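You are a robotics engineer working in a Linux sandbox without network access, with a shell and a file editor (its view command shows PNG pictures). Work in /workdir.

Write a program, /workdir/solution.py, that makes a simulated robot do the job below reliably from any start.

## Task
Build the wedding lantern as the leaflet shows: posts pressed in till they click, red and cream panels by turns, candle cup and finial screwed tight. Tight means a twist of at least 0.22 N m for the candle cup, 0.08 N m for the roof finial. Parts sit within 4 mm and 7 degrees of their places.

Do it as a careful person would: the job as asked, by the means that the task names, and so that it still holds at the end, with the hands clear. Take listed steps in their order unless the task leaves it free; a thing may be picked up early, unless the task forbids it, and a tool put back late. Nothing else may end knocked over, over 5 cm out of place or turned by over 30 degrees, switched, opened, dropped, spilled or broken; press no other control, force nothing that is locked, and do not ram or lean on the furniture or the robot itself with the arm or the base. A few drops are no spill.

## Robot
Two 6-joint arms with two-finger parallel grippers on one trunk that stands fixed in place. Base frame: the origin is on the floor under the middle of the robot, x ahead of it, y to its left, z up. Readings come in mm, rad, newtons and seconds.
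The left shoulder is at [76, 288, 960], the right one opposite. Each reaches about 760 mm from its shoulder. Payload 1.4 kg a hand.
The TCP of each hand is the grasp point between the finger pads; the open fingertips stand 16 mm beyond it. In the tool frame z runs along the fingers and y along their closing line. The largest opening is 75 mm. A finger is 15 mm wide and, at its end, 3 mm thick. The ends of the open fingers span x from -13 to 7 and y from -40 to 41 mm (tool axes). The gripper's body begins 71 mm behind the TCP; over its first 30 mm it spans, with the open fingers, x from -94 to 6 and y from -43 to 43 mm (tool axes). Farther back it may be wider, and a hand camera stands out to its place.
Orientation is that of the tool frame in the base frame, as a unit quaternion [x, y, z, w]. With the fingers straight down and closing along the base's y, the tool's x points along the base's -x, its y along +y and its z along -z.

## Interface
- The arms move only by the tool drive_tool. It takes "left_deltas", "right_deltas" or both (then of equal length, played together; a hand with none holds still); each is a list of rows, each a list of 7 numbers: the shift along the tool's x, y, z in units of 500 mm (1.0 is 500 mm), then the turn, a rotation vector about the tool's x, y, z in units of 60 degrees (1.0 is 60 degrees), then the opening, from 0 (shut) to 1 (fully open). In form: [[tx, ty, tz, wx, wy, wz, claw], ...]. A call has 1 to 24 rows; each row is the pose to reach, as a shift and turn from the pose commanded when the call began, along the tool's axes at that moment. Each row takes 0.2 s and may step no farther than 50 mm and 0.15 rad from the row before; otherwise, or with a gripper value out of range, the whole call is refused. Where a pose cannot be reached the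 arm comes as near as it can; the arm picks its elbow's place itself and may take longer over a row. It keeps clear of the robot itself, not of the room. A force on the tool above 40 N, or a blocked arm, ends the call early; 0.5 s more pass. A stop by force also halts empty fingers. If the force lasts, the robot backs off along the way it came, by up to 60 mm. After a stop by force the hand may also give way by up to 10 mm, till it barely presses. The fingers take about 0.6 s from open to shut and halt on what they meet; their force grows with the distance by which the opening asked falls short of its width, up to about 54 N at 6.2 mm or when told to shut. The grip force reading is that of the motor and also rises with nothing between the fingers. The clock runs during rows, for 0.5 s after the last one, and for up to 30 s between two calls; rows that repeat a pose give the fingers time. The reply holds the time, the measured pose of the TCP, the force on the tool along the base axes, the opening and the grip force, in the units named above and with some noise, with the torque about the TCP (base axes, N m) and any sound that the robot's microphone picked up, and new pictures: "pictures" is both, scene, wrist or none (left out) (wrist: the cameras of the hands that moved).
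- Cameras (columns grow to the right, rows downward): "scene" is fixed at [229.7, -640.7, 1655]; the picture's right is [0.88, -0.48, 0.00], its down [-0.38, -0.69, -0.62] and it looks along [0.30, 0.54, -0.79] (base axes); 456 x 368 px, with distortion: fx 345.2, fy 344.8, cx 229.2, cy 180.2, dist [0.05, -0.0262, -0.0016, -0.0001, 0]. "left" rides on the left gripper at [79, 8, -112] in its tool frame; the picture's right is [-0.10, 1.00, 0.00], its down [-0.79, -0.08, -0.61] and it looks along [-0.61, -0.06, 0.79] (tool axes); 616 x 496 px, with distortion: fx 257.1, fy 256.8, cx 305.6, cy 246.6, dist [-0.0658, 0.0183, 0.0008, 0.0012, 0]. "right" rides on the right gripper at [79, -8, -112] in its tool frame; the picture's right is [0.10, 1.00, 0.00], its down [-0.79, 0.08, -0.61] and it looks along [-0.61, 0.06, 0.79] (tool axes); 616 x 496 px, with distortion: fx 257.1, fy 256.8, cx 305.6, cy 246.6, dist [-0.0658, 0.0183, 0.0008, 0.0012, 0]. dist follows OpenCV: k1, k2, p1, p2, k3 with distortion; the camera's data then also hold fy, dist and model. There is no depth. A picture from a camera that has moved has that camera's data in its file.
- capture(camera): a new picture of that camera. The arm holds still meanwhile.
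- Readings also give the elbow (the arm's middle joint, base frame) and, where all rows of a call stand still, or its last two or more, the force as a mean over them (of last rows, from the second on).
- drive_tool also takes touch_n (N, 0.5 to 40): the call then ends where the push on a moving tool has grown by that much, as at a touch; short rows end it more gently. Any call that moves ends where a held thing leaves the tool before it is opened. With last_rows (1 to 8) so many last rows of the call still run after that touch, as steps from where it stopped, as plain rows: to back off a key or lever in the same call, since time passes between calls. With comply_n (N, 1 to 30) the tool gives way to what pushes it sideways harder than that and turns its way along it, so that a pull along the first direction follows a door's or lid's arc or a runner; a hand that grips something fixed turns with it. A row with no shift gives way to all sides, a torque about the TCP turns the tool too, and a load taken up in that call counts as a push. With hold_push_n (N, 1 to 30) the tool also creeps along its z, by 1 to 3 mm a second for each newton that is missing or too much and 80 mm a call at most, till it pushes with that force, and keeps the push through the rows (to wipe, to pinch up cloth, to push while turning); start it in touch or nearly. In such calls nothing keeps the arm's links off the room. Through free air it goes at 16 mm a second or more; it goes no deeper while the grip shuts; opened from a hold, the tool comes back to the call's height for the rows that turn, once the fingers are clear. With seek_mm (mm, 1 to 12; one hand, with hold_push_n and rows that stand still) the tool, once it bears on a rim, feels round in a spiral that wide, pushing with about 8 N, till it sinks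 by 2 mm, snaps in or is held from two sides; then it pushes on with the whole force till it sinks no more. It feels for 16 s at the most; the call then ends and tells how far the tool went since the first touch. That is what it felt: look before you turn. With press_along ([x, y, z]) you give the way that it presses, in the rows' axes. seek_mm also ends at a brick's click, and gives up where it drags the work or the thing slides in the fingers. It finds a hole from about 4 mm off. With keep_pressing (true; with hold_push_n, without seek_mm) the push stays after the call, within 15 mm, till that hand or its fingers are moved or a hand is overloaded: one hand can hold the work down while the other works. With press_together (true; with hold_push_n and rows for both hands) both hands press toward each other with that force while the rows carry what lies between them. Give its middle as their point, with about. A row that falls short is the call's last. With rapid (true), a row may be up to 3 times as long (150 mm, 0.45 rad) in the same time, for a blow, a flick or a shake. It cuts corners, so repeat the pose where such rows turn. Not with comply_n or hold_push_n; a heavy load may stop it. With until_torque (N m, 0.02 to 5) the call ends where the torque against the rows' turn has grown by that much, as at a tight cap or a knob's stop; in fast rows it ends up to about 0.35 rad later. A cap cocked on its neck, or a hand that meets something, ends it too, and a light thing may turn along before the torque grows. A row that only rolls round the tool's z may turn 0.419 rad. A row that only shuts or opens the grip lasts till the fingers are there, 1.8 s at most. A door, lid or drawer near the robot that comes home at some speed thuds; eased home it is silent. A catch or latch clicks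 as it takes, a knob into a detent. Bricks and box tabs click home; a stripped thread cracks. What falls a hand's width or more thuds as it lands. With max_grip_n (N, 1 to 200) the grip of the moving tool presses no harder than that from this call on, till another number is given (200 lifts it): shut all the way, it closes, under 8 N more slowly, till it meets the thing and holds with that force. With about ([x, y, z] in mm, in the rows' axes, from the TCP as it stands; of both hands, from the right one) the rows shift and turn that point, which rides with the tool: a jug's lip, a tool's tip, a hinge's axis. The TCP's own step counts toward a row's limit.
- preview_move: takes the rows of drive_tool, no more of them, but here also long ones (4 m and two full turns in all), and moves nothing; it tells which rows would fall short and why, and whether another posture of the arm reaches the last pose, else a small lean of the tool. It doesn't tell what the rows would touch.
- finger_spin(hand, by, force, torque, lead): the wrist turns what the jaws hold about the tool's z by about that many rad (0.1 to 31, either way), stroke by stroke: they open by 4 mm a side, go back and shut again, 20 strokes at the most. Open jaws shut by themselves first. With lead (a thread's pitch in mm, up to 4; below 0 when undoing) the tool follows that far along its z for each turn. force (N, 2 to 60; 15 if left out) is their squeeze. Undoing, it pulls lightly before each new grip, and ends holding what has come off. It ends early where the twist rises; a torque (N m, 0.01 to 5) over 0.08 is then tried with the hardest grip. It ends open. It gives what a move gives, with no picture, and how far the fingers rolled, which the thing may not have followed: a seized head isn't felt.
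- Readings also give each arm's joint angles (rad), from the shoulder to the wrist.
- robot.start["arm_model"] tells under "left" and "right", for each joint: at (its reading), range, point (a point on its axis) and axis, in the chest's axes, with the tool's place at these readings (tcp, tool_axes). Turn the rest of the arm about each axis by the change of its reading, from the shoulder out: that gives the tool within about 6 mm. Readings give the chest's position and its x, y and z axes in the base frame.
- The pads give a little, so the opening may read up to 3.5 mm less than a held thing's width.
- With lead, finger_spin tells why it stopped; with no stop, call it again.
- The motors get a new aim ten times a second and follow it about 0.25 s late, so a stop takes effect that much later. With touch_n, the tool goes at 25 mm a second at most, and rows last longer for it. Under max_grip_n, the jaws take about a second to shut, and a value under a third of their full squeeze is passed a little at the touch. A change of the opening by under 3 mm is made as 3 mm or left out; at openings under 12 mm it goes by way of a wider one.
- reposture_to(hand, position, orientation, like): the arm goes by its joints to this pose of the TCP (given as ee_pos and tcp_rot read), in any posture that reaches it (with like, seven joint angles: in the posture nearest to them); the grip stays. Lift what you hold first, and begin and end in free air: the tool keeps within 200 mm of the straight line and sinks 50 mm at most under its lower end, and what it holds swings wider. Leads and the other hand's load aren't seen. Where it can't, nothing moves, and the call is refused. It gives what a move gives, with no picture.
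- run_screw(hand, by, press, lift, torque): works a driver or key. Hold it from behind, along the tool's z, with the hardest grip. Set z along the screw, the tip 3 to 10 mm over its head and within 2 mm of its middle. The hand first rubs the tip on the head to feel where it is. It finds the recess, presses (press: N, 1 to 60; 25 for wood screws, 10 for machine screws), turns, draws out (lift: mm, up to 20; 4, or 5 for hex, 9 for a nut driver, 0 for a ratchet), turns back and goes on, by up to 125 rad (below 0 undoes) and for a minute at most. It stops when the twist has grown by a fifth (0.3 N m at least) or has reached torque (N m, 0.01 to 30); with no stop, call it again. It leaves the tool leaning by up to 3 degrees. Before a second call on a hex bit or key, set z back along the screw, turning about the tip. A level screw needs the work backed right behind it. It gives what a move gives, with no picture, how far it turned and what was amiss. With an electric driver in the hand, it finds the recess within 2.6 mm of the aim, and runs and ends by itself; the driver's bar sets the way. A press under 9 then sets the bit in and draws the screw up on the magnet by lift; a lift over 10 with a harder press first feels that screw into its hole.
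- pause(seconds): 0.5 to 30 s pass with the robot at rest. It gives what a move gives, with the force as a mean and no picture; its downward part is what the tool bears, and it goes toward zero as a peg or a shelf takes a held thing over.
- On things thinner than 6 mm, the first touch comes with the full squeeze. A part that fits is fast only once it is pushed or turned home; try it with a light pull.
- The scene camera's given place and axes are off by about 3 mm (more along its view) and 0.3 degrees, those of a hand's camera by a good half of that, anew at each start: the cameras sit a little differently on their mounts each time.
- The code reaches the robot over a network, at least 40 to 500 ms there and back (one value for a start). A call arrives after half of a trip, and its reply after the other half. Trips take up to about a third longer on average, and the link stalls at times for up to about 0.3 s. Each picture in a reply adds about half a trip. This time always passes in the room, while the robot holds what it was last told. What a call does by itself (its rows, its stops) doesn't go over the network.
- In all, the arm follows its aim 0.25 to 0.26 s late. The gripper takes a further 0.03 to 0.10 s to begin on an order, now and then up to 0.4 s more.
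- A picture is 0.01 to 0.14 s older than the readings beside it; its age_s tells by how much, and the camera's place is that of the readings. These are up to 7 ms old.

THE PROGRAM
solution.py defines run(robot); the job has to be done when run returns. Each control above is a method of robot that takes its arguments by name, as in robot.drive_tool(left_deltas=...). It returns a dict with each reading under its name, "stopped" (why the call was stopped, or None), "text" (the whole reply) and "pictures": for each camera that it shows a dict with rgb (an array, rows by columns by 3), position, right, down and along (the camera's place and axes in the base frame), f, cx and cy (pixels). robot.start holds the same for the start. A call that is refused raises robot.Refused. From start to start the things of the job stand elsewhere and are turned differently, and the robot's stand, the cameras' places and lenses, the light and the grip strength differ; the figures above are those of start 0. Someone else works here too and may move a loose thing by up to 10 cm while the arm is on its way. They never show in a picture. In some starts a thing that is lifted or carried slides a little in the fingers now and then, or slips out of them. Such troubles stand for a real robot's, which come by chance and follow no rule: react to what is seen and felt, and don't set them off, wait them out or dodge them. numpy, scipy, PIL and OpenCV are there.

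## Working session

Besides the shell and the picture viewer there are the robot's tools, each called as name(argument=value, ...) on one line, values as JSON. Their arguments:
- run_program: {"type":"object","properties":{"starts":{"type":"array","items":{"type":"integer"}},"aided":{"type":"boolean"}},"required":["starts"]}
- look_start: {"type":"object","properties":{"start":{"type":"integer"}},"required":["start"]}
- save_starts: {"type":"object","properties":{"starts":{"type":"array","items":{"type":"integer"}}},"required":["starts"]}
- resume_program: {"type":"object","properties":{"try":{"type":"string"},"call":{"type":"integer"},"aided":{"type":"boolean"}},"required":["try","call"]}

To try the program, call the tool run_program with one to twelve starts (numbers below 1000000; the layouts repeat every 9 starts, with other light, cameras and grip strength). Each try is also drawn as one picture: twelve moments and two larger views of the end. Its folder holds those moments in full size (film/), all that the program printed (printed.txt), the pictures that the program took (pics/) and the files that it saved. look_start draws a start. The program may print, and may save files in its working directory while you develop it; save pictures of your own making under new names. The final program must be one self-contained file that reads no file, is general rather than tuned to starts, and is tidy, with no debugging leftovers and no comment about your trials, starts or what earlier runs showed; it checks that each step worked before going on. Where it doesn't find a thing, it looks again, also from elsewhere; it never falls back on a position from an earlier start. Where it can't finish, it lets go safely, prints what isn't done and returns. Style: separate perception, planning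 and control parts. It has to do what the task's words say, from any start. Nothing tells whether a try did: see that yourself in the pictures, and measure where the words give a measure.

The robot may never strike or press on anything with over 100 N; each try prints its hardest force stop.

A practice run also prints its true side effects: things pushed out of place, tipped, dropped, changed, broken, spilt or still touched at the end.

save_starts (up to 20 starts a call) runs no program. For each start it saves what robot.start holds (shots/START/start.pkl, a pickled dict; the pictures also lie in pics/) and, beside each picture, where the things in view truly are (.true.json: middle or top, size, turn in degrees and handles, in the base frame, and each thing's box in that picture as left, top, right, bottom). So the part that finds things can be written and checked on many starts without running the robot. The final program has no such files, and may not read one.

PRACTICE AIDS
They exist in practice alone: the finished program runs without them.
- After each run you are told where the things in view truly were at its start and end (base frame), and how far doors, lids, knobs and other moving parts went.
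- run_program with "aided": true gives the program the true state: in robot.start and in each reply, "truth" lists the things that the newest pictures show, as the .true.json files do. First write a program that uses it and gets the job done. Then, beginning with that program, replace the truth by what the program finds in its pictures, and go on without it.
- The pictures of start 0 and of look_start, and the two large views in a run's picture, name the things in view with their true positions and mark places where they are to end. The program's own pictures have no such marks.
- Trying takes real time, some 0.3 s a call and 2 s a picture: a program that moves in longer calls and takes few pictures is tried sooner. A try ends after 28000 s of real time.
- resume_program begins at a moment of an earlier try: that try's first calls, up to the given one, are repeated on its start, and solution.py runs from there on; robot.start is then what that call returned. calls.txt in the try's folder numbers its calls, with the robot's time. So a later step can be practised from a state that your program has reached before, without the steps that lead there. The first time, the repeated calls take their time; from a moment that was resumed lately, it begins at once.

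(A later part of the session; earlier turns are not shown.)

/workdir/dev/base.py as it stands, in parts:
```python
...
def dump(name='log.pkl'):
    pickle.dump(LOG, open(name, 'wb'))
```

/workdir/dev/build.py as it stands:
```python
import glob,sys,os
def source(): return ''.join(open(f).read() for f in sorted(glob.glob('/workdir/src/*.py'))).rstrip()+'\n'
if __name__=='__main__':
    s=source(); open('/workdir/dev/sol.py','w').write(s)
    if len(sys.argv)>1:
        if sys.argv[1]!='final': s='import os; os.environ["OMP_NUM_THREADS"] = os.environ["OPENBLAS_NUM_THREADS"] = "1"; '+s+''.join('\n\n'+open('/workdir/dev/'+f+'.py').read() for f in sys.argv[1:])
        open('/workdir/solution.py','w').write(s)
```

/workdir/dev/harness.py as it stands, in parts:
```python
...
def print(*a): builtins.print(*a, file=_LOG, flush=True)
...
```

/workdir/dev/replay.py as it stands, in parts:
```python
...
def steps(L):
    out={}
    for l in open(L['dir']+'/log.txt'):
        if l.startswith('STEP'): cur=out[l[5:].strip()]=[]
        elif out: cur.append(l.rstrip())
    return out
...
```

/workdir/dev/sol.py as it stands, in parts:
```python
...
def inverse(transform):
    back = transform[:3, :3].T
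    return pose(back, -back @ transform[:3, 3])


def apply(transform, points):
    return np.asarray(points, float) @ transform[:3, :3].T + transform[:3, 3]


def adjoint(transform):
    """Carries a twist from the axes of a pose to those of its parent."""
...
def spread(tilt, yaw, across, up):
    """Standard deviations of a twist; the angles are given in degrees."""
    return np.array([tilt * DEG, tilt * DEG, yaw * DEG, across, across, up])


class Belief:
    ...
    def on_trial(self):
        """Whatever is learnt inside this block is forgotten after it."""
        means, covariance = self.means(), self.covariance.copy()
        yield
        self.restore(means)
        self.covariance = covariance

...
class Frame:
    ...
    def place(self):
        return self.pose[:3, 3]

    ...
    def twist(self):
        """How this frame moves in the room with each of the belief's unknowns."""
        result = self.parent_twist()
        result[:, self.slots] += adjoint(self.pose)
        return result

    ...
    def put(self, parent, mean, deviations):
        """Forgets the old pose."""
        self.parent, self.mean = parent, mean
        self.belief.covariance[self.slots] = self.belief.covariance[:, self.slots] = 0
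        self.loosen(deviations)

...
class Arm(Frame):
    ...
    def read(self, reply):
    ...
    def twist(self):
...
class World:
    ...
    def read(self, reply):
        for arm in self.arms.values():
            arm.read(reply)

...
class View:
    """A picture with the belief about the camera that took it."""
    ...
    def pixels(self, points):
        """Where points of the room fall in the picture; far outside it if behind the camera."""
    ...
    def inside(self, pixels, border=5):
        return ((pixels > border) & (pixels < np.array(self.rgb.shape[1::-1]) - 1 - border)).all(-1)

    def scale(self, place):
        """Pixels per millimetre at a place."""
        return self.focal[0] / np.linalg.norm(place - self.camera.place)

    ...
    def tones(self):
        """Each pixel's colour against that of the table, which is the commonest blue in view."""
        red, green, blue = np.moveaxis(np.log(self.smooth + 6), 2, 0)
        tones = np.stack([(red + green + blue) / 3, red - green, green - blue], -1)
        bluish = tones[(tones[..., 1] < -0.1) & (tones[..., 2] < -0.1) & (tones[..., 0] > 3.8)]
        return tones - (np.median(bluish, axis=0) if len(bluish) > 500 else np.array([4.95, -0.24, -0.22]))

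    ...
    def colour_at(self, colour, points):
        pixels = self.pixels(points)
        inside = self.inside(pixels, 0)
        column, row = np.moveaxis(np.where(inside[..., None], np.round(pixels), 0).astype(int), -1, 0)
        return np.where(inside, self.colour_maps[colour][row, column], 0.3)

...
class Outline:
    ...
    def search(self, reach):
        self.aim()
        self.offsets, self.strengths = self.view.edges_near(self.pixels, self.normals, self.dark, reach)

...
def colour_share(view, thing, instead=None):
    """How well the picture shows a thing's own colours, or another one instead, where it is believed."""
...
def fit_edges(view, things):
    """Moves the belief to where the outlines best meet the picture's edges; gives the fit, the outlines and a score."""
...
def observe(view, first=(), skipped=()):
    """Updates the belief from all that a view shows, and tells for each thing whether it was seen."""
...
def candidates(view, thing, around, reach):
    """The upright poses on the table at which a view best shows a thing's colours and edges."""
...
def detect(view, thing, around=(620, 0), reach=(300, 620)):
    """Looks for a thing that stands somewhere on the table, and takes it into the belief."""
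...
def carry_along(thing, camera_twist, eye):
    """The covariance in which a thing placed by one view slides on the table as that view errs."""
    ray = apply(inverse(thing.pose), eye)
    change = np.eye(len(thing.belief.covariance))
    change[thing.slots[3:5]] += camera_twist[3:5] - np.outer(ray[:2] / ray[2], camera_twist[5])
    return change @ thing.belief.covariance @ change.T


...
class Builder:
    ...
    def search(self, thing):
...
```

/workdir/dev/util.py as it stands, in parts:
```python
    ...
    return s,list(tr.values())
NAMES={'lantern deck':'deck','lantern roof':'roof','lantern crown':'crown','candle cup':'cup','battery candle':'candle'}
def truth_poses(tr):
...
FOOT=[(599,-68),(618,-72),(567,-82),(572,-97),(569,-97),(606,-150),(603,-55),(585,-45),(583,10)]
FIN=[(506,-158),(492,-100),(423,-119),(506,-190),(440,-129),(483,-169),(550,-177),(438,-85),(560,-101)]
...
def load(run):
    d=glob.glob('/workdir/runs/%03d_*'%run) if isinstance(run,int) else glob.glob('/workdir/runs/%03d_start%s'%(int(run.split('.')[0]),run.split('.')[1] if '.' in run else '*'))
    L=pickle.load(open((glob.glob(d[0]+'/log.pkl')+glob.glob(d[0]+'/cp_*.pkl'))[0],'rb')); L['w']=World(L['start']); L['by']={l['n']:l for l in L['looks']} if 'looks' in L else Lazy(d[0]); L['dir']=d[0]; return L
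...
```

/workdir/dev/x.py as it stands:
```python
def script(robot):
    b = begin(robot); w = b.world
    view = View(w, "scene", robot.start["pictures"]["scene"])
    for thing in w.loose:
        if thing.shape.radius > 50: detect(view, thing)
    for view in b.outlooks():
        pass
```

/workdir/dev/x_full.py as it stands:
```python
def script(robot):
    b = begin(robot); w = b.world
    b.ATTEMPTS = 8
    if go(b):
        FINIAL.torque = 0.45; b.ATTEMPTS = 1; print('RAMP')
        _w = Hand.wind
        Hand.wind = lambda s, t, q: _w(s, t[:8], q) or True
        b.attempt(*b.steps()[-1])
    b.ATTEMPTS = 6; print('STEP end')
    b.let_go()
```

```bash
cd /workdir/dev; export OMP_NUM_THREADS=1; cp x_full.py x.py; cat > t17.py <<'EOF'
"""all candidates of the small things in the survey views"""
from util import *
import sys,os
def survey_looks(L):
    txt=open(L['dir']+'/log.txt').read(); import re
    m=re.search(r'checkpoint s0 call (\d+)',txt); last=int(m[1]) if m else 99
    return [n for n in L['by'] if n<=last][:8]
def truths(L,k):
    tr={}
    for r in [L['start']]+[c[2] for c in L['calls'][:23]]:
        for t in r.get('truth') or []: tr.setdefault(t['name'],np.array(t['centre'][:2]))
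    return {'candle cup':tr['candle cup'],'candle':tr['battery candle'],'finial':tr.get('roof finial',np.array(FIN[k%9])),'foot':tr.get('lantern foot',np.array(FOOT[k%9])),'deck':tr['lantern deck'],'roof':tr['lantern roof'],'crown':tr['lantern crown']}
RUNS=['26.%d'%s for s in(13,14,*range(18,28))]+['25.%d'%s for s in(10,11,12,15,16,17)]+['24.%d'%s for s in range(1,10)]
if __name__=='__main__':
  rows=[]
  for run in RUNS[int(sys.argv[1])::2]:
    L=load(run); w=L['w']; k=int(run.split('.')[1]); T=truths(L,k); v=View(w,'scene',L['start']['pictures']['scene']); pos=0
    big=[t for t in w.loose if t.shape.radius>50]
    for t in big: detect(v,t)
    for i,n in enumerate(survey_looks(L)):
        for c in L['calls'][pos:n]: w.read(c[2])
        pos=n; l=L['by'][n]; v=View(w,l['name'],l['pic']); observe(v)
        for t in big: t.found or detect(v,t)
        for t in (w.cup,w.candle,w.finial):
            for rank,(sc,g) in enumerate(candidates(v,t,(620,0),(300,620))):
                with w.belief.on_trial():
                    t.put(None,g,spread(.1,0,8,.2)); w.belief.covariance=carry_along(t,adjoint(inverse(g))@v.camera.twist(),v.camera.place)
                    fit,ol,ag=fit_edges(v,[t])
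                    if ol:
                        tab=np.mean([v.colour_at('table',apply(t.pose,p)) for c,p in t.shape.spots if c=='table'])
                        P=np.vstack([apply(t.pose,p) for c,p in t.shape.spots if c!='table']); px=np.round(v.pixels(P)).astype(int); px=px[v.inside(px,0)]
                        rows.append((run,i,t.name,rank,math.dist(t.place[:2],T[t.name]),sc,ag,colour_share(v,t),tab,len(ol[0]),v.scale(t.place),v.tones[px[:,1],px[:,0]],t.place[:2].copy()))
  pickle.dump(rows,open('/tmp/c%s.pkl'%sys.argv[1],'wb'))
EOF
python3 build.py; python3 t17.py 0 & python3 t17.py 1; wait; cat > t18.py <<'EOF'
import pickle,numpy as np
np.set_printoptions(precision=2,suppress=True,linewidth=200)
R=pickle.load(open('/tmp/c0.pkl','rb'))+pickle.load(open('/tmp/c1.pkl','rb'))
for nm in('candle cup','candle','finial'):
    for lab,f in(('true',lambda d:d<12),('false',lambda d:d>=12)):
        r=[x for x in R if x[2]==nm and f(x[4])]; A=np.array([x[5:11] for x in r]); print(nm,lab,len(r))
        for j,k in enumerate(('cand','agree','colour','table','n','scale')): print('   ',k,np.percentile(A[:,j],[0,5,25,50,75,95,100]))
        if lab=='true': print('   tones',np.percentile(np.vstack([x[11] for x in r]),[2,16,50,84,98],axis=0).T.tolist().__repr__()[:0],*np.percentile(np.vstack([x[11] for x in r]),[2,16,50,84,98],axis=0).T)
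        else:
            for x in r:
                if x[6]>.5 and x[7]>.55: print('      ',x[:4],np.array(x[4:11]),x[12])
EOF
python3 t18.py
```

```text
candle cup true 219
    cand [0.29 0.34 0.41 0.75 0.87 0.93 0.98]
    agree [0.9  0.93 0.96 0.98 0.98 0.99 1.  ]
    colour [0.   0.51 0.57 0.6  0.66 0.73 0.8 ]
    table [0.05 0.61 0.88 0.99 1.   1.   1.  ]
    n [20. 87. 88. 90. 93. 95. 97.]
    scale [0.55 0.56 0.61 0.65 0.77 0.83 0.87]
   tones  [-1.54 -1.34 -0.7  -0.26 -0.09] [0.34 0.37 0.46 0.63 0.68] [0.93 1.03 1.31 2.34 2.67]
candle cup false 229
    cand [0.25 0.26 0.31 0.43 0.51 0.56 0.84]
    agree [0.   0.31 0.48 0.56 0.61 0.71 0.98]
    colour [0.   0.05 0.2  0.38 0.55 0.62 1.  ]
    table [0.   0.02 0.49 0.76 0.93 1.   1.  ]
    n [ 14.  38.  60.  90.  96.  99. 102.]
    scale [0.38 0.45 0.53 0.61 0.67 0.8  0.92]
       ('26.13', 0, 'candle cup', 1) [109.24   0.51   0.55   0.56   0.65  96.     0.55] [ 445.16 -110.09]
       ('26.13', 0, 'candle cup', 2) [195.92   0.41   0.67   0.58   0.51  98.     0.48] [ 472.16 -197.61]
       ('26.13', 7, 'candle cup', 2) [212.21   0.4    0.54   0.61   0.5   89.     0.55] [ 468.5  -214.08]
       ('26.18', 0, 'candle cup', 1) [182.85   0.53   0.62   0.58   0.77  98.     0.5 ] [ 494.53 -146.84]
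       ('26.18', 0, 'candle cup', 2) [236.56   0.43   0.63   0.57   0.56  99.     0.48] [ 460.78 -198.36]
       ('26.18', 3, 'candle cup', 1) [185.98   0.55   0.55   0.56   0.76  98.     0.64] [ 490.88 -149.97]
       ('26.18', 3, 'candle cup', 2) [236.41   0.41   0.55   0.57   0.59  99.     0.61] [ 455.33 -197.39]
       ('26.18', 5, 'candle cup', 0) [205.45   0.34   0.68   1.     0.62  35.     0.65] [ 492.88 -169.45]
       ('26.20', 0, 'candle cup', 2) [180.89   0.36   0.66   0.57   0.48  95.     0.5 ] [ 420.37 -170.85]
       ('26.20', 3, 'candle cup', 2) [178.79   0.38   0.58   0.56   0.49  97.     0.65] [ 420.54 -168.76]
       ('26.22', 3, 'candle cup', 2) [185.46   0.41   0.61   0.56   0.55  98.     0.62] [ 471.44 -187.17]
       ('26.22', 7, 'candle cup', 2) [201.65   0.39   0.58   0.61   0.5   88.     0.55] [ 461.   -203.65]
       ('26.24', 3, 'candle cup', 1) [186.7    0.57   0.7    0.57   1.    99.     0.6 ] [ 542.42 -157.48]
       ('26.24', 7, 'candle cup', 1) [196.74   0.55   0.66   0.55   0.99  99.     0.53] [ 525.41 -171.71]
       ('26.26', 0, 'candle cup', 2) [210.07   0.36   0.67   0.56   0.55  94.     0.51] [ 482.93 -135.96]
       ('26.26', 3, 'candle cup', 1) [182.97   0.55   0.67   0.58   0.79  98.     0.66] [542.23 -96.56]
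       ('26.26', 3, 'candle cup', 2) [208.12   0.41   0.52   0.59   0.58  97.     0.67] [ 480.22 -134.08]
       ('25.12', 0, 'candle cup', 2) [294.38   0.42   0.6    0.58   0.54  98.     0.42] [ 541.51 -285.26]
       ('25.16', 0, 'candle cup', 2) [195.06   0.42   0.53   0.59   0.5   98.     0.5 ] [ 514.28 -157.46]
       ('25.16', 1, 'candle cup', 2) [218.2    0.4    0.53   0.62   0.25  88.     0.67] [ 498.22 -184.5 ]
       ('26.14', 0, 'candle cup', 1) [179.58   0.3    0.65   0.72   0.04  95.     0.48] [ 432.16 -211.36]
       ('26.14', 3, 'candle cup', 1) [175.67   0.3    0.66   0.7    0.04  99.     0.62] [ 428.29 -204.89]
       ('26.14', 3, 'candle cup', 2) [155.2    0.29   0.53   0.56   0.03 100.     0.59] [ 501.05 -205.74]
       ('26.14', 4, 'candle cup', 0) [592.69   0.26   0.57   0.62   0.    95.     0.6 ] [578.6  538.05]
       ('26.14', 4, 'candle cup', 2) [601.3    0.26   0.54   0.6    0.02 102.     0.43] [867.68 434.56]
       ('26.14', 7, 'candle cup', 2) [182.14   0.26   0.61   0.69   0.04  94.     0.57] [ 423.15 -209.44]
       ('26.19', 4, 'candle cup', 0) [12.33  0.47  0.95  0.68  0.61 43.    0.55] [470.24  11.69]
       ('26.19', 5, 'candle cup', 0) [111.61   0.54   0.57   0.75   0.74  61.     0.6 ] [ 473.   -103.25]
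       ('26.19', 5, 'candle cup', 1) [109.62   0.33   0.55   0.76   0.74  62.     0.6 ] [ 475.92 -101.45]
       ('26.19', 7, 'candle cup', 1) [94.44  0.49  0.54  0.55  0.64 95.    0.6 ] [478.15 -86.36]
       ('26.21', 0, 'candle cup', 2) [300.21   0.43   0.54   0.6    0.47  97.     0.41] [ 542.9  -290.92]
       ('26.21', 3, 'candle cup', 2) [292.85   0.43   0.59   0.57   0.54  98.     0.51] [ 545.13 -282.67]
       ('26.21', 7, 'candle cup', 1) [193.53   0.57   0.56   0.57   1.    98.     0.56] [ 473.03 -194.36]
       ('26.21', 7, 'candle cup', 2) [303.76   0.42   0.55   0.61   0.42  91.     0.47] [ 534.6  -296.68]
       ('26.25', 7, 'candle cup', 2) [199.49   0.4    0.56   0.59   0.49  81.     0.55] [ 503.23 -164.59]
       ('26.27', 0, 'candle cup', 2) [237.11   0.43   0.73   0.57   0.58  99.     0.48] [ 453.54 -197.8 ]
       ('26.27', 3, 'candle cup', 2) [236.92   0.42   0.55   0.58   0.59  99.     0.6 ] [ 450.1 -197. ]
       ('26.27', 4, 'candle cup', 0) [13.7   0.54  0.97  0.58  0.63 77.    0.57] [479.4   37.67]
       ('26.27', 4, 'candle cup', 2) [13.67  0.3   0.97  0.58  0.63 76.    0.57] [479.42  37.6 ]
       ('26.27', 6, 'candle cup', 0) [13.41  0.84  0.97  0.74  0.78 94.    0.64] [479.76  38.16]
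       ('26.27', 6, 'candle cup', 2) [13.42  0.42  0.97  0.74  0.78 94.    0.64] [479.76  38.15]
       ('26.27', 7, 'candle cup', 0) [15.34  0.8   0.98  0.57  1.   93.    0.65] [477.73  37.41]
       ('26.27', 7, 'candle cup', 2) [15.36  0.42  0.98  0.57  1.   93.    0.65] [477.7   37.41]
       ('25.11', 0, 'candle cup', 1) [121.28   0.56   0.53   0.56   0.98  97.     0.55] [ 426.19 -111.26]
       ('25.11', 3, 'candle cup', 2) [186.24   0.37   0.67   0.56   0.49  96.     0.65] [ 424.26 -176.24]
       ('25.15', 0, 'candle cup', 2) [228.77   0.45   0.57   0.59   0.5   99.     0.48] [ 456.54 -204.16]
       ('25.15', 3, 'candle cup', 2) [233.54   0.45   0.51   0.6    0.51  99.     0.6 ] [ 452.16 -208.29]
       ('25.17', 0, 'candle cup', 2) [214.15   0.38   0.54   0.59   0.58  86.     0.51] [ 483.7  -140.01]
       ('24.6', 0, 'candle cup', 1) [190.54   0.56   0.58   0.56   1.    99.     0.48] [ 546.44 -160.29]
       ('24.6', 0, 'candle cup', 2) [230.43   0.43   0.59   0.57   0.51  99.     0.48] [ 448.93 -204.56]
       ('24.6', 3, 'candle cup', 1) [188.53   0.56   0.51   0.56   1.    99.     0.6 ] [ 544.06 -158.91]
       ('24.6', 3, 'candle cup', 2) [234.93   0.44   0.52   0.6    0.51  99.     0.6 ] [ 446.86 -208.74]
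       ('24.8', 0, 'candle cup', 1) [207.83   0.38   0.59   0.57   0.57  96.     0.52] [ 480.31 -133.79]
candle true 142
    cand [0.43 0.46 0.85 0.94 0.97 0.98 0.99]
    agree [0.52 0.84 0.91 0.95 0.96 1.   1.  ]
    colour [0.   0.82 0.95 0.96 0.97 0.98 0.99]
    table [0.53 0.69 0.87 0.88 0.99 1.   1.  ]
    n [18. 37. 56. 56. 57. 57. 57.]
    scale [0.53 0.53 0.6  0.67 0.74 0.88 0.91]
   tones  [-0.32 -0.18 -0.    0.25  0.32] [0.18 0.19 0.2  0.21 0.29] [0.23 0.24 0.25 0.27 0.42]
candle false 269
    cand [0.35 0.39 0.41 0.46 0.59 0.65 0.96]
    agree [0.07 0.16 0.28 0.38 0.45 0.64 0.95]
    colour [0.   0.03 0.53 0.59 0.84 0.94 0.98]
    table [0.02 0.04 0.27 0.39 0.5  0.64 1.  ]
    n [15. 25. 50. 55. 56. 56. 57.]
    scale [0.3  0.34 0.39 0.46 0.52 0.71 0.92]
       ('26.13', 1, 'candle', 2) [303.19   0.41   0.59   0.62   0.05  56.     0.46] [754.21 -37.44]
       ('26.18', 0, 'candle', 2) [723.56   0.61   0.55   0.93   0.34  22.     0.35] [859.56 547.23]
       ('26.18', 6, 'candle', 1) [314.45   0.46   0.56   0.6    0.62  55.     0.44] [ 754.03 -167.48]
       ('26.18', 7, 'candle', 0) [12.14  0.94  0.95  0.98  0.89 57.    0.65] [447.86 -55.55]
       ('26.18', 7, 'candle', 1) [12.1   0.49  0.91  0.98  0.89 57.    0.65] [447.91 -55.56]
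       ('26.20', 0, 'candle', 2) [551.35   0.58   0.73   0.91   0.39  15.     0.36] [858.72 514.03]
       ('26.20', 6, 'candle', 2) [201.25   0.41   0.58   0.57   0.05  24.     0.41] [785.06  27.19]
       ('26.22', 2, 'candle', 1) [312.18   0.4    0.79   0.82   0.05  19.     0.53] [764.01 -45.03]
       ('26.24', 5, 'candle', 2) [336.66   0.4    0.53   0.56   0.37  30.     0.46] [ 788.73 -217.09]
       ('26.26', 2, 'candle', 1) [292.87   0.41   0.59   0.62   0.05  56.     0.51] [743.31  70.91]
       ('26.26', 4, 'candle', 1) [337.45   0.46   0.67   0.73   0.22  36.     0.45] [781.56  98.44]
       ('25.16', 5, 'candle', 0) [352.73   0.46   0.62   0.58   0.63  37.     0.52] [ 731.05 -264.74]
       ('24.3', 1, 'candle', 2) [434.98   0.45   0.51   0.58   0.62  55.     0.43] [ 788.28 -343.52]
       ('24.9', 0, 'candle', 2) [715.59   0.61   0.65   0.77   0.37  17.     0.35] [858.34 538.47]
       ('26.19', 2, 'candle', 2) [324.13   0.44   0.55   0.58   0.41  38.     0.47] [805.23  24.48]
       ('26.19', 6, 'candle', 2) [348.89   0.39   0.56   0.57   0.04  55.     0.39] [834.88   3.88]
       ('26.25', 1, 'candle', 2) [381.21   0.38   0.52   0.63   0.16  56.     0.39] [825.34  95.26]
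       ('26.27', 0, 'candle', 1) [364.52   0.65   0.53   0.88   0.46  34.     0.38] [ 335.2  -398.49]
       ('26.27', 0, 'candle', 2) [720.14   0.6    0.56   0.74   0.33  25.     0.35] [853.05 547.42]
       ('26.27', 6, 'candle', 0) [14.28  0.96  0.93  0.86  1.   57.    0.7 ] [445.98 -53.28]
       ('26.27', 6, 'candle', 2) [14.2   0.41  0.93  0.82  1.   57.    0.7 ] [446.06 -53.28]
       ('26.27', 7, 'candle', 0) [16.23  0.94  0.93  0.96  0.89 56.    0.65] [443.84 -54.47]
       ('26.27', 7, 'candle', 1) [16.15  0.52  0.93  0.96  0.89 56.    0.64] [443.92 -54.51]
       ('25.15', 1, 'candle', 1) [347.64   0.45   0.53   0.58   0.62  55.     0.44] [ 801.33 -211.89]
       ('25.17', 2, 'candle', 1) [301.05   0.42   0.62   0.63   0.05  55.     0.51] [751.34  72.58]
       ('24.2', 0, 'candle', 2) [549.98   0.59   0.67   0.92   0.38  15.     0.36] [857.51 513.15]
       ('24.4', 2, 'candle', 2) [300.34   0.39   0.75   0.69   0.05  20.     0.54] [752.53 -49.94]
       ('24.6', 1, 'candle', 2) [339.02   0.44   0.51   0.56   0.63  55.     0.45] [ 792.41 -212.14]
       ('24.8', 2, 'candle', 2) [294.61   0.41   0.54   0.63   0.05  56.     0.51] [744.58  72.86]
finial true 98
    cand [0.32 0.61 0.91 0.98 1.   1.   1.  ]
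    agree [0.52 0.69 0.8  0.89 0.95 0.98 1.  ]
    colour [0.92 0.97 0.99 0.99 1.   1.   1.  ]
    table [0.04 0.53 0.78 0.88 1.   1.   1.  ]
    n [17. 24. 45. 46. 48. 49. 50.]
    scale [0.47 0.5  0.59 0.65 0.71 0.86 0.91]
   tones  [-0.95 -0.72 -0.5  -0.34 -0.23] [0.32 0.35 0.39 0.44 0.55] [0.92 1.02 1.08 1.15 1.27]
finial false 334
    cand [0.27 0.42 0.53 0.59 0.75 0.83 1.  ]
    agree [0.22 0.5  0.63 0.73 0.82 0.97 1.  ]
    colour [0.   0.   0.52 0.77 0.95 1.   1.  ]
    table [0.02 0.25 0.27 0.34 0.43 0.87 1.  ]
    n [14.   18.65 44.   45.   45.   49.   50.  ]
    scale [0.39 0.51 0.6  0.63 0.73 0.82 0.87]
       ('26.13', 0, 'finial', 1) [126.95   0.75   0.82   0.8    0.37  45.     0.61] [473.69  -6.61]
       ('26.13', 0, 'finial', 2) [126.9    0.52   0.82   0.8    0.37  45.     0.61] [473.77  -6.68]
       ('26.13', 1, 'finial', 1) [136.12   0.76   0.83   0.87   0.26  45.     0.62] [460.09   5.63]
       ('26.13', 1, 'finial', 2) [136.19   0.56   0.86   0.87   0.26  45.     0.62] [460.11   5.7 ]
       ('26.13', 2, 'finial', 0) [139.04   0.76   0.73   0.98   0.33  45.     0.81] [467.    7.4]
       ('26.13', 2, 'finial', 1) [139.11   0.58   0.76   0.98   0.33  45.     0.81] [467.02   7.46]
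       ('26.13', 2, 'finial', 2) [139.08   0.57   0.73   0.98   0.33  45.     0.81] [467.     7.43]
       ('26.13', 3, 'finial', 1) [118.48   0.76   0.59   0.94   0.37  44.     0.83] [465.26 -13.24]
       ('26.13', 3, 'finial', 2) [118.43   0.59   0.59   0.94   0.37  44.     0.83] [465.23 -13.29]
       ('26.13', 6, 'finial', 1) [133.54   0.74   0.87   0.78   0.26  45.     0.67] [473.69   0.22]
       ('26.13', 6, 'finial', 2) [127.25   0.57   0.83   0.81   0.27  45.     0.67] [477.95  -7.54]
       ('26.13', 7, 'finial', 1) [118.07   0.73   0.84   0.72   0.25  45.     0.66] [475.02 -16.25]
       ('26.13', 7, 'finial', 2) [126.03   0.57   0.73   0.74   0.26  44.     0.66] [478.23  -8.91]
       ('26.18', 0, 'finial', 1) [194.75   0.75   0.88   0.87   0.25  45.     0.62] [503.86  36.74]
       ('26.18', 0, 'finial', 2) [194.66   0.58   0.89   0.87   0.32  45.     0.62] [503.92  36.65]
       ('26.18', 2, 'finial', 1) [211.46   0.71   0.83   0.58   0.25  44.     0.73] [497.97  53.3 ]
       ('26.18', 3, 'finial', 1) [195.41   0.76   0.74   0.99   0.3   44.     0.82] [499.55  37.3 ]
       ('26.18', 3, 'finial', 2) [195.68   0.59   0.71   0.98   0.3   45.     0.82] [499.87  37.58]
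       ('26.18', 6, 'finial', 0) [12.4   1.    0.97  1.    1.   44.    0.65] [ 493.71 -156.41]
       ('26.18', 6, 'finial', 1) [198.57   0.71   0.88   0.59   0.26  44.     0.62] [496.17  40.32]
       ('26.18', 7, 'finial', 0) [13.06  0.92  0.96  0.99  0.87 48.    0.56] [ 492.94 -157.86]
       ('26.18', 7, 'finial', 1) [196.16   0.77   0.79   0.73   0.32  45.     0.64] [494.61  37.83]
       ('26.18', 7, 'finial', 2) [196.13   0.55   0.76   0.74   0.32  45.     0.64] [494.72  37.81]
       ('26.20', 0, 'finial', 1) [124.61   0.75   0.79   0.92   0.33  45.     0.63] [427.95   5.51]
       ('26.20', 0, 'finial', 2) [124.55   0.63   0.8    0.92   0.33  45.     0.63] [427.95   5.45]
       ('26.20', 1, 'finial', 1) [136.84   0.74   0.76   0.85   0.36  44.     0.63] [429.    17.71]
       ('26.20', 1, 'finial', 2) [140.29   0.59   0.7    0.99   0.26  44.     0.63] [421.26  21.28]
       ('26.20', 2, 'finial', 0) [138.73   0.81   0.75   1.     0.39  45.     0.83] [424.81  19.72]
       ('26.20', 2, 'finial', 1) [138.73   0.64   0.75   1.     0.39  45.     0.83] [424.78  19.72]
       ('26.20', 3, 'finial', 1) [125.37   0.77   0.63   1.     0.51  46.     0.86] [422.87   6.37]
       ('26.20', 3, 'finial', 2) [125.74   0.64   0.63   1.     0.38  46.     0.86] [423.61   6.74]
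       ('26.20', 6, 'finial', 1) [131.35   0.76   0.68   0.9    0.27  44.     0.7 ] [426.28  12.31]
       ('26.20', 6, 'finial', 2) [139.84   0.55   0.75   0.82   0.35  45.     0.7 ] [421.57  20.83]
       ('26.20', 7, 'finial', 1) [124.75   0.76   0.68   0.99   0.38  45.     0.71] [417.33   5.62]
       ('26.20', 7, 'finial', 2) [124.76   0.63   0.67   0.99   0.38  45.     0.71] [417.24   5.62]
       ('26.22', 0, 'finial', 1) [132.89   0.75   0.87   0.86   0.37  45.     0.61] [476.14  -1.12]
       ('26.22', 0, 'finial', 2) [132.29   0.56   0.84   0.82   0.36  45.     0.61] [476.62  -1.88]
       ('26.22', 1, 'finial', 1) [147.77   0.76   0.83   0.89   0.26  45.     0.62] [467.32  16.22]
       ('26.22', 1, 'finial', 2) [148.17   0.59   0.8    0.88   0.32  45.     0.62] [467.66  16.56]
       ('26.22', 2, 'finial', 0) [148.25   0.76   0.66   0.98   0.31  45.     0.81] [467.61  16.66]
       ('26.22', 2, 'finial', 1) [148.53   0.57   0.62   0.98   0.3   45.     0.81] [467.64  16.94]
       ('26.22', 2, 'finial', 2) [148.57   0.56   0.61   0.98   0.3   45.     0.81] [467.67  16.97]
       ('26.22', 3, 'finial', 1) [127.63   0.75   0.65   0.95   0.37  44.     0.82] [467.65  -4.4 ]
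       ('26.22', 3, 'finial', 2) [127.6    0.58   0.64   0.89   0.37  44.     0.82] [467.68  -4.44]
       ('26.22', 6, 'finial', 1) [135.86   0.76   0.76   0.83   0.26  45.     0.67] [469.86   3.54]
       ('26.22', 6, 'finial', 2) [135.87   0.56   0.76   0.83   0.26  45.     0.67] [469.89   3.54]
< truncated lines 174-211 >
...45]
       ('25.16', 0, 'finial', 2) [112.58   0.58   0.76   0.97   0.27  45.     0.64] [467.25  23.71]
       ('25.16', 1, 'finial', 2) [133.6    0.52   0.89   0.69   0.32  44.     0.59] [474.25  43.59]
       ('25.16', 2, 'finial', 1) [131.32   0.75   0.65   0.75   0.25  44.     0.76] [464.69  43.58]
       ('25.16', 2, 'finial', 2) [131.82   0.55   0.67   0.74   0.27  44.     0.76] [465.01  44.02]
       ('25.16', 3, 'finial', 1) [114.65   0.77   0.56   1.     0.4   45.     0.85] [465.74  26.24]
       ('25.16', 3, 'finial', 2) [114.59   0.63   0.58   1.     0.44  45.     0.85] [464.54  26.47]
       ('24.1', 0, 'finial', 1) [103.24   0.75   0.87   0.77   0.27  44.     0.6 ] [491.29   3.24]
       ('24.1', 0, 'finial', 2) [103.11   0.49   0.83   0.78   0.34  44.     0.6 ] [491.35   3.11]
       ('24.1', 1, 'finial', 1) [122.64   0.73   0.84   0.74   0.37  45.     0.59] [485.48  22.46]
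       ('24.1', 2, 'finial', 1) [124.26   0.74   0.78   0.77   0.33  44.     0.78] [483.82  23.99]
       ('24.3', 0, 'finial', 0) [33.6   0.92  1.    0.99  0.77 49.    0.48] [ 473.82 -199.63]
       ('24.3', 0, 'finial', 1) [187.28   0.75   0.76   0.78   0.36  45.     0.6 ] [478.25  -4.79]
       ('24.3', 0, 'finial', 2) [187.16   0.51   0.74   0.78   0.36  45.     0.6 ] [478.36  -4.89]
       ('24.3', 1, 'finial', 0) [35.4   1.    0.86  1.    1.   47.    0.69] [ 472.17 -200.42]
       ('24.3', 1, 'finial', 1) [205.37   0.72   0.83   0.85   0.25  45.     0.62] [468.27  11.87]
       ('24.3', 1, 'finial', 2) [205.32   0.59   0.86   0.85   0.27  45.     0.62] [468.38  11.85]
       ('24.3', 2, 'finial', 0) [206.36   0.73   0.65   0.89   0.32  45.     0.8 ] [468.71  12.97]
       ('24.3', 2, 'finial', 1) [206.34   0.54   0.65   0.89   0.32  45.     0.8 ] [468.77  12.96]
       ('24.3', 2, 'finial', 2) [206.32   0.54   0.64   0.89   0.32  45.     0.8 ] [468.78  12.94]
       ('24.5', 1, 'finial', 1) [126.76   0.76   0.87   0.87   0.36  45.     0.61] [517.69 -47.08]
       ('24.5', 1, 'finial', 2) [126.8    0.56   0.87   0.87   0.36  45.     0.61] [517.74 -47.05]
       ('24.5', 2, 'finial', 1) [121.4    0.61   0.63   0.92   0.29  45.     0.8 ] [522.9  -54.34]
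       ('24.5', 2, 'finial', 2) [127.13   0.52   0.53   0.93   0.3   44.     0.8 ] [518.3  -46.87]
       ('24.7', 0, 'finial', 1) [118.48   0.75   0.79   0.98   0.25  45.     0.64] [468.66  29.45]
       ('24.7', 0, 'finial', 2) [119.12   0.56   0.72   0.99   0.25  45.     0.64] [467.77  30.34]
       ('24.7', 1, 'finial', 1) [136.86   0.72   0.89   0.62   0.28  44.     0.59] [472.08  47.55]
       ('24.7', 2, 'finial', 1) [137.26   0.77   0.71   0.78   0.25  44.     0.76] [466.9   49.18]
       ('24.7', 2, 'finial', 2) [137.36   0.54   0.71   0.78   0.25  44.     0.76] [466.85  49.29]
       ('24.9', 0, 'finial', 1) [185.66   0.73   0.9    0.83   0.27  45.     0.61] [504.35  27.65]
       ('24.9', 0, 'finial', 2) [185.6    0.54   0.87   0.83   0.27  45.     0.61] [504.41  27.6 ]
       ('24.9', 1, 'finial', 1) [196.25   0.72   0.81   0.57   0.36  45.     0.57] [504.42  38.24]
       ('24.9', 1, 'finial', 2) [196.41   0.52   0.84   0.61   0.36  45.     0.57] [504.51  38.4 ]
       ('24.9', 2, 'finial', 1) [202.88   0.72   0.62   0.63   0.27  45.     0.75] [497.59  44.71]
       ('26.14', 0, 'finial', 2) [464.04   0.31   0.7    0.62   0.14  27.     0.65] [482.23 295.04]
       ('26.14', 1, 'finial', 1) [130.35   0.74   0.81   0.84   0.35  45.     0.61] [522.97 -44.93]
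       ('26.14', 1, 'finial', 2) [125.39   0.57   0.66   0.84   0.27  45.     0.61] [527.61 -51.81]
       ('26.14', 2, 'finial', 0) [124.04   0.79   0.55   0.91   0.29  45.     0.79] [526.15 -52.71]
       ('26.14', 2, 'finial', 2) [124.19   0.56   0.6    0.83   0.29  45.     0.79] [526.4  -52.64]
       ('26.14', 4, 'finial', 1) [542.93   0.28   0.76   0.59   0.04  46.     0.77] [471.92 373.81]
       ('26.14', 4, 'finial', 2) [595.89   0.28   0.57   0.57   0.12  34.     0.75] [464.19 426.59]
       ('26.14', 6, 'finial', 2) [122.81   0.53   0.8    0.6    0.36  45.     0.63] [525.62 -53.82]
       ('26.19', 0, 'finial', 1) [105.81   0.73   0.82   0.72   0.36  44.     0.6 ] [486.59   4.67]
       ('26.19', 0, 'finial', 2) [105.78   0.49   0.85   0.72   0.36  44.     0.6 ] [486.63   4.64]
       ('26.19', 1, 'finial', 1) [118.6    0.73   0.84   0.73   0.36  44.     0.59] [487.49  17.52]
       ('26.19', 2, 'finial', 1) [124.95   0.74   0.72   0.76   0.35  45.     0.77] [480.58  23.43]
       ('26.19', 2, 'finial', 2) [124.6    0.56   0.72   0.83   0.35  45.     0.77] [480.52  23.07]
       ('26.19', 3, 'finial', 1) [99.26  0.75  0.56  0.73  0.34 44.    0.79] [481.29  -2.32]
       ('26.19', 3, 'finial', 2) [98.2   0.57  0.61  0.58  0.35 44.    0.79] [482.57  -3.25]
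       ('26.19', 4, 'finial', 0) [104.29   0.63   0.74   0.76   0.43  27.     0.54] [481.98   2.8 ]
       ('26.19', 6, 'finial', 1) [121.95   0.75   0.87   0.72   0.26  44.     0.65] [480.46  20.4 ]
       ('26.19', 6, 'finial', 2) [121.94   0.56   0.84   0.72   0.26  44.     0.65] [480.57  20.4 ]
       ('26.19', 7, 'finial', 0) [12.21  0.88  0.98  0.99  0.75 49.    0.6 ] [480.56 -96.74]
       ('26.19', 7, 'finial', 1) [112.66   0.76   0.84   0.75   0.25  44.     0.64] [483.7   11.35]
       ('26.19', 7, 'finial', 2) [112.68   0.54   0.84   0.75   0.25  44.     0.64] [483.82  11.39]
       ('26.21', 0, 'finial', 0) [33.13  0.91  0.98  0.98  0.75 49.    0.48] [ 477.64 -207.13]
       ('26.21', 0, 'finial', 1) [179.54   0.74   0.82   0.76   0.35  45.     0.61] [482.65 -11.98]
       ('26.21', 0, 'finial', 2) [33.13  0.47  0.98  0.98  0.75 49.    0.48] [ 477.64 -207.13]
       ('26.21', 1, 'finial', 0) [33.44  1.    0.79  1.    1.   49.    0.68] [ 477.28 -207.13]
       ('26.21', 1, 'finial', 1) [197.92   0.72   0.79   0.88   0.26  44.     0.62] [473.95   5.31]
       ('26.21', 1, 'finial', 2) [197.98   0.54   0.79   0.88   0.26  44.     0.62] [474.04   5.38]
       ('26.21', 2, 'finial', 0) [191.12   0.74   0.62   0.95   0.35  45.     0.8 ] [480.67  -0.57]
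       ('26.21', 2, 'finial', 1) [198.47   0.55   0.65   0.98   0.31  44.     0.8 ] [473.93   5.86]
       ('26.21', 2, 'finial', 2) [197.46   0.5    0.59   0.99   0.25  44.     0.8 ] [474.44   4.92]
       ('26.21', 3, 'finial', 0) [33.27  0.92  0.98  0.99  0.76 49.    0.61] [ 476.76 -205.88]
       ('26.21', 3, 'finial', 1) [178.3    0.76   0.59   0.96   0.34  44.     0.82] [474.61 -14.49]
       ('26.21', 3, 'finial', 2) [184.41   0.58   0.63   0.99   0.37  45.     0.82] [480.72  -7.33]
       ('26.21', 5, 'finial', 0) [34.53  0.93  0.62  0.99  0.82 45.    0.7 ] [ 475.31 -205.83]
       ('26.21', 6, 'finial', 0) [36.02  1.    0.81  0.99  1.   44.    0.66] [ 474.08 -206.7 ]
       ('26.21', 6, 'finial', 1) [195.78   0.72   0.89   0.74   0.25  45.     0.67] [477.64   3.72]
       ('26.21', 6, 'finial', 2) [187.3    0.57   0.83   0.81   0.25  45.     0.67] [481.42  -4.32]
       ('26.21', 7, 'finial', 0) [37.18  0.92  1.    0.99  0.87 50.    0.55] [ 473.13 -207.37]
       ('26.21', 7, 'finial', 1) [186.18   0.73   0.78   0.8    0.26  44.     0.66] [481.86  -5.39]
       ('26.21', 7, 'finial', 2) [186.37   0.53   0.73   0.74   0.26  44.     0.66] [482.04  -5.17]
       ('26.23', 1, 'finial', 1) [127.3    0.75   0.89   0.82   0.26  45.     0.61] [526.47 -49.35]
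       ('26.23', 1, 'finial', 2) [127.35   0.55   0.89   0.82   0.26  45.     0.61] [526.53 -49.33]
       ('26.23', 2, 'finial', 2) [126.42   0.57   0.58   0.88   0.29  45.     0.8 ] [526.15 -50.17]
       ('26.23', 3, 'finial', 1) [122.     0.72   0.68   0.59   0.25  48.     0.72] [528.54 -55.82]
       ('26.23', 6, 'finial', 1) [130.89   0.73   0.71   0.64   0.26  44.     0.63] [523.6  -44.56]
       ('26.23', 6, 'finial', 2) [130.96   0.53   0.76   0.58   0.26  44.     0.63] [523.83 -44.56]
       ('26.25', 0, 'finial', 1) [116.27   0.76   0.65   0.99   0.29  45.     0.64] [466.49  27.73]
       ('26.25', 0, 'finial', 2) [122.13   0.61   0.77   0.97   0.35  45.     0.64] [472.66  32.11]
       ('26.25', 1, 'finial', 1) [134.36   0.72   0.86   0.65   0.3   44.     0.59] [473.36  44.63]
       ('26.25', 2, 'finial', 1) [136.13   0.78   0.62   0.72   0.25  44.     0.76] [465.9   48.24]
       ('26.25', 2, 'finial', 2) [136.25   0.54   0.68   0.72   0.25  44.     0.76] [465.73  48.4 ]
       ('26.25', 3, 'finial', 1) [121.     0.76   0.61   1.     0.36  45.     0.85] [466.28  32.65]
       ('26.25', 3, 'finial', 2) [120.81   0.64   0.63   1.     0.36  45.     0.85] [466.22  32.47]
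       ('26.25', 6, 'finial', 1) [122.42   0.73   0.81   0.74   0.27  45.     0.65] [467.99  33.69]
       ('26.25', 6, 'finial', 2) [122.49   0.56   0.81   0.74   0.26  45.     0.65] [468.03  33.75]
       ('26.25', 7, 'finial', 1) [120.28   0.76   0.74   0.84   0.35  45.     0.66] [467.98  31.49]
       ('26.25', 7, 'finial', 2) [120.35   0.56   0.7    0.84   0.35  45.     0.66] [468.07  31.53]
       ('26.27', 0, 'finial', 1) [194.39   0.76   0.87   0.86   0.28  45.     0.61] [499.35  36.28]
       ('26.27', 0, 'finial', 2) [187.9    0.51   0.81   0.82   0.35  44.     0.61] [493.37  29.48]
       ('26.27', 2, 'finial', 1) [212.77   0.73   0.78   0.61   0.26  44.     0.73] [492.52  54.34]
       ('26.27', 3, 'finial', 1) [189.36   0.76   0.67   0.98   0.35  44.     0.81] [489.85  30.67]
       ('26.27', 3, 'finial', 2) [196.4    0.58   0.74   0.98   0.28  44.     0.81] [494.93  38.09]
       ('26.27', 4, 'finial', 0) [208.41   0.7    0.72   0.72   0.74  49.     0.58] [473.19  47.81]
       ('26.27', 4, 'finial', 1) [191.98   0.47   0.51   0.67   0.34  50.     0.56] [489.2   33.24]
       ('26.27', 6, 'finial', 0) [16.58  0.99  0.97  1.    0.99 44.    0.66] [ 489.65 -155.23]
       ('26.27', 7, 'finial', 0) [17.2   0.92  0.94  0.98  0.87 48.    0.55] [ 488.86 -156.62]
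       ('26.27', 7, 'finial', 1) [189.57   0.73   0.78   0.6    0.25  44.     0.64] [489.    30.81]
       ('26.27', 7, 'finial', 2) [197.15   0.53   0.82   0.7    0.29  44.     0.64] [491.34  38.61]
       ('25.11', 0, 'finial', 1) [119.     0.8    0.76   0.96   0.32  45.     0.63] [433.6   -0.47]
       ('25.11', 0, 'finial', 2) [118.53   0.63   0.79   0.96   0.32  45.     0.63] [433.86  -0.96]
       ('25.11', 1, 'finial', 1) [130.41   0.77   0.64   0.97   0.36  45.     0.62] [436.57  10.7 ]
       ('25.11', 1, 'finial', 2) [131.15   0.56   0.79   0.94   0.36  45.     0.62] [437.04  11.4 ]
       ('25.11', 2, 'finial', 0) [134.55   0.78   0.61   0.99   0.31  44.     0.83] [428.05  15.45]
       ('25.11', 2, 'finial', 1) [134.69   0.62   0.56   0.99   0.31  44.     0.83] [428.08  15.59]
       ('25.11', 2, 'finial', 2) [134.76   0.6    0.62   0.99   0.31  44.     0.83] [428.07  15.66]
       ('25.11', 3, 'finial', 1) [120.13   0.77   0.66   1.     0.52  46.     0.86] [428.42   1.  ]
       ('25.11', 3, 'finial', 2) [120.3    0.59   0.63   1.     0.52  46.     0.86] [428.4    1.18]
       ('25.11', 6, 'finial', 1) [128.86   0.76   0.73   0.98   0.27  45.     0.7 ] [432.94   9.47]
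       ('25.11', 6, 'finial', 2) [128.94   0.6    0.71   0.96   0.27  45.     0.7 ] [433.07   9.54]
       ('25.15', 0, 'finial', 1) [202.55   0.75   0.72   0.75   0.28  44.     0.61] [506.22  20.77]
       ('25.15', 0, 'finial', 2) [197.95   0.53   0.86   0.79   0.28  44.     0.61] [500.65  14.7 ]
       ('25.15', 1, 'finial', 1) [220.96   0.71   0.89   0.66   0.25  45.     0.59] [500.3  38.3]
       ('25.15', 2, 'finial', 1) [220.43   0.71   0.78   0.66   0.25  45.     0.75] [501.08  37.94]
       ('25.15', 2, 'finial', 2) [213.43   0.54   0.71   0.63   0.36  44.     0.75] [507.26  32.11]
       ('25.15', 3, 'finial', 1) [199.52   0.75   0.6    0.95   0.34  44.     0.81] [498.08  15.65]
       ('25.15', 3, 'finial', 2) [198.87   0.58   0.61   0.95   0.35  44.     0.81] [498.19  15.  ]
       ('25.15', 4, 'finial', 0) [199.52   0.66   0.75   0.63   0.45  32.     0.55] [499.77  16.09]
       ('25.15', 4, 'finial', 2) [199.25   0.4    0.73   0.63   0.45  32.     0.55] [499.92  15.85]
       ('25.17', 0, 'finial', 0) [188.72   0.75   0.76   0.87   0.37  45.     0.64] [488.49  73.65]
       ('25.17', 0, 'finial', 1) [188.42   0.58   0.82   0.87   0.37  45.     0.64] [488.69  73.41]
       ('25.17', 0, 'finial', 2) [191.77   0.5    0.82   0.98   0.28  45.     0.65] [486.09  75.96]
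       ('24.2', 0, 'finial', 1) [127.66   0.78   0.59   0.99   0.35  45.     0.63] [423.59   8.66]
       ('24.2', 0, 'finial', 2) [126.21   0.63   0.68   0.98   0.34  45.     0.63] [424.67   7.2 ]
       ('24.2', 1, 'finial', 1) [136.55   0.74   0.71   0.82   0.36  44.     0.63] [426.33  17.51]
       ('24.2', 1, 'finial', 2) [141.26   0.6    0.72   0.93   0.25  44.     0.63] [419.16  22.21]
       ('24.2', 2, 'finial', 0) [139.14   0.77   0.7    1.     0.37  45.     0.82] [421.16  20.13]
       ('24.2', 2, 'finial', 1) [141.79   0.64   0.65   0.98   0.31  45.     0.82] [418.32  22.71]
       ('24.2', 2, 'finial', 2) [139.15   0.63   0.71   1.     0.36  45.     0.82] [421.12  20.13]
       ('24.4', 0, 'finial', 1) [125.17   0.75   0.78   0.86   0.26  45.     0.61] [466.64  -6.7 ]
       ('24.4', 0, 'finial', 2) [125.14   0.57   0.81   0.86   0.26  45.     0.61] [466.7   -6.74]
       ('24.4', 1, 'finial', 1) [142.64   0.75   0.77   0.82   0.37  44.     0.62] [472.24   9.95]
       ('24.4', 1, 'finial', 2) [142.68   0.58   0.75   0.82   0.37  44.     0.62] [472.27   9.99]
       ('24.4', 2, 'finial', 0) [142.99   0.76   0.72   0.97   0.27  45.     0.8 ] [464.77  11.83]
       ('24.4', 2, 'finial', 1) [143.     0.55   0.72   0.97   0.27  45.     0.8 ] [464.78  11.83]
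       ('24.4', 2, 'finial', 2) [143.01   0.53   0.71   0.97   0.27  45.     0.8 ] [464.76  11.85]
       ('24.6', 0, 'finial', 1) [203.96   0.76   0.78   0.81   0.31  44.     0.61] [498.62  20.38]
       ('24.6', 0, 'finial', 2) [199.71   0.56   0.86   0.83   0.31  44.     0.61] [492.67  14.3 ]
       ('24.6', 1, 'finial', 1) [222.6    0.71   0.84   0.72   0.31  45.     0.59] [493.13  38.21]
       ('24.6', 2, 'finial', 1) [222.78   0.72   0.76   0.59   0.27  45.     0.75] [494.17  38.67]
       ('24.6', 2, 'finial', 2) [222.85   0.51   0.76   0.59   0.27  45.     0.75] [494.18  38.74]
       ('24.6', 3, 'finial', 1) [201.7    0.77   0.58   0.98   0.34  44.     0.81] [492.83  16.43]
       ('24.6', 3, 'finial', 2) [201.9    0.59   0.52   0.98   0.34  44.     0.81] [493.01  16.69]
       ('24.6', 4, 'finial', 0) [200.71   0.66   0.71   0.77   0.46  28.     0.55] [495.25  16.1 ]
       ('24.6', 4, 'finial', 2) [200.52   0.44   0.7    0.77   0.46  28.     0.55] [495.32  15.92]
       ('24.8', 0, 'finial', 0) [190.16   0.76   0.86   0.89   0.37  45.     0.65] [482.81  72.79]
       ('24.8', 0, 'finial', 1) [192.84   0.58   0.84   0.99   0.38  45.     0.65] [480.76  74.8 ]
       ('24.8', 0, 'finial', 2) [193.15   0.45   0.82   0.99   0.38  45.     0.65] [480.46  75.01]
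       ('24.8', 2, 'finial', 1) [210.58   0.76   0.56   0.59   0.25  48.     0.71] [475.59  91.92]
```

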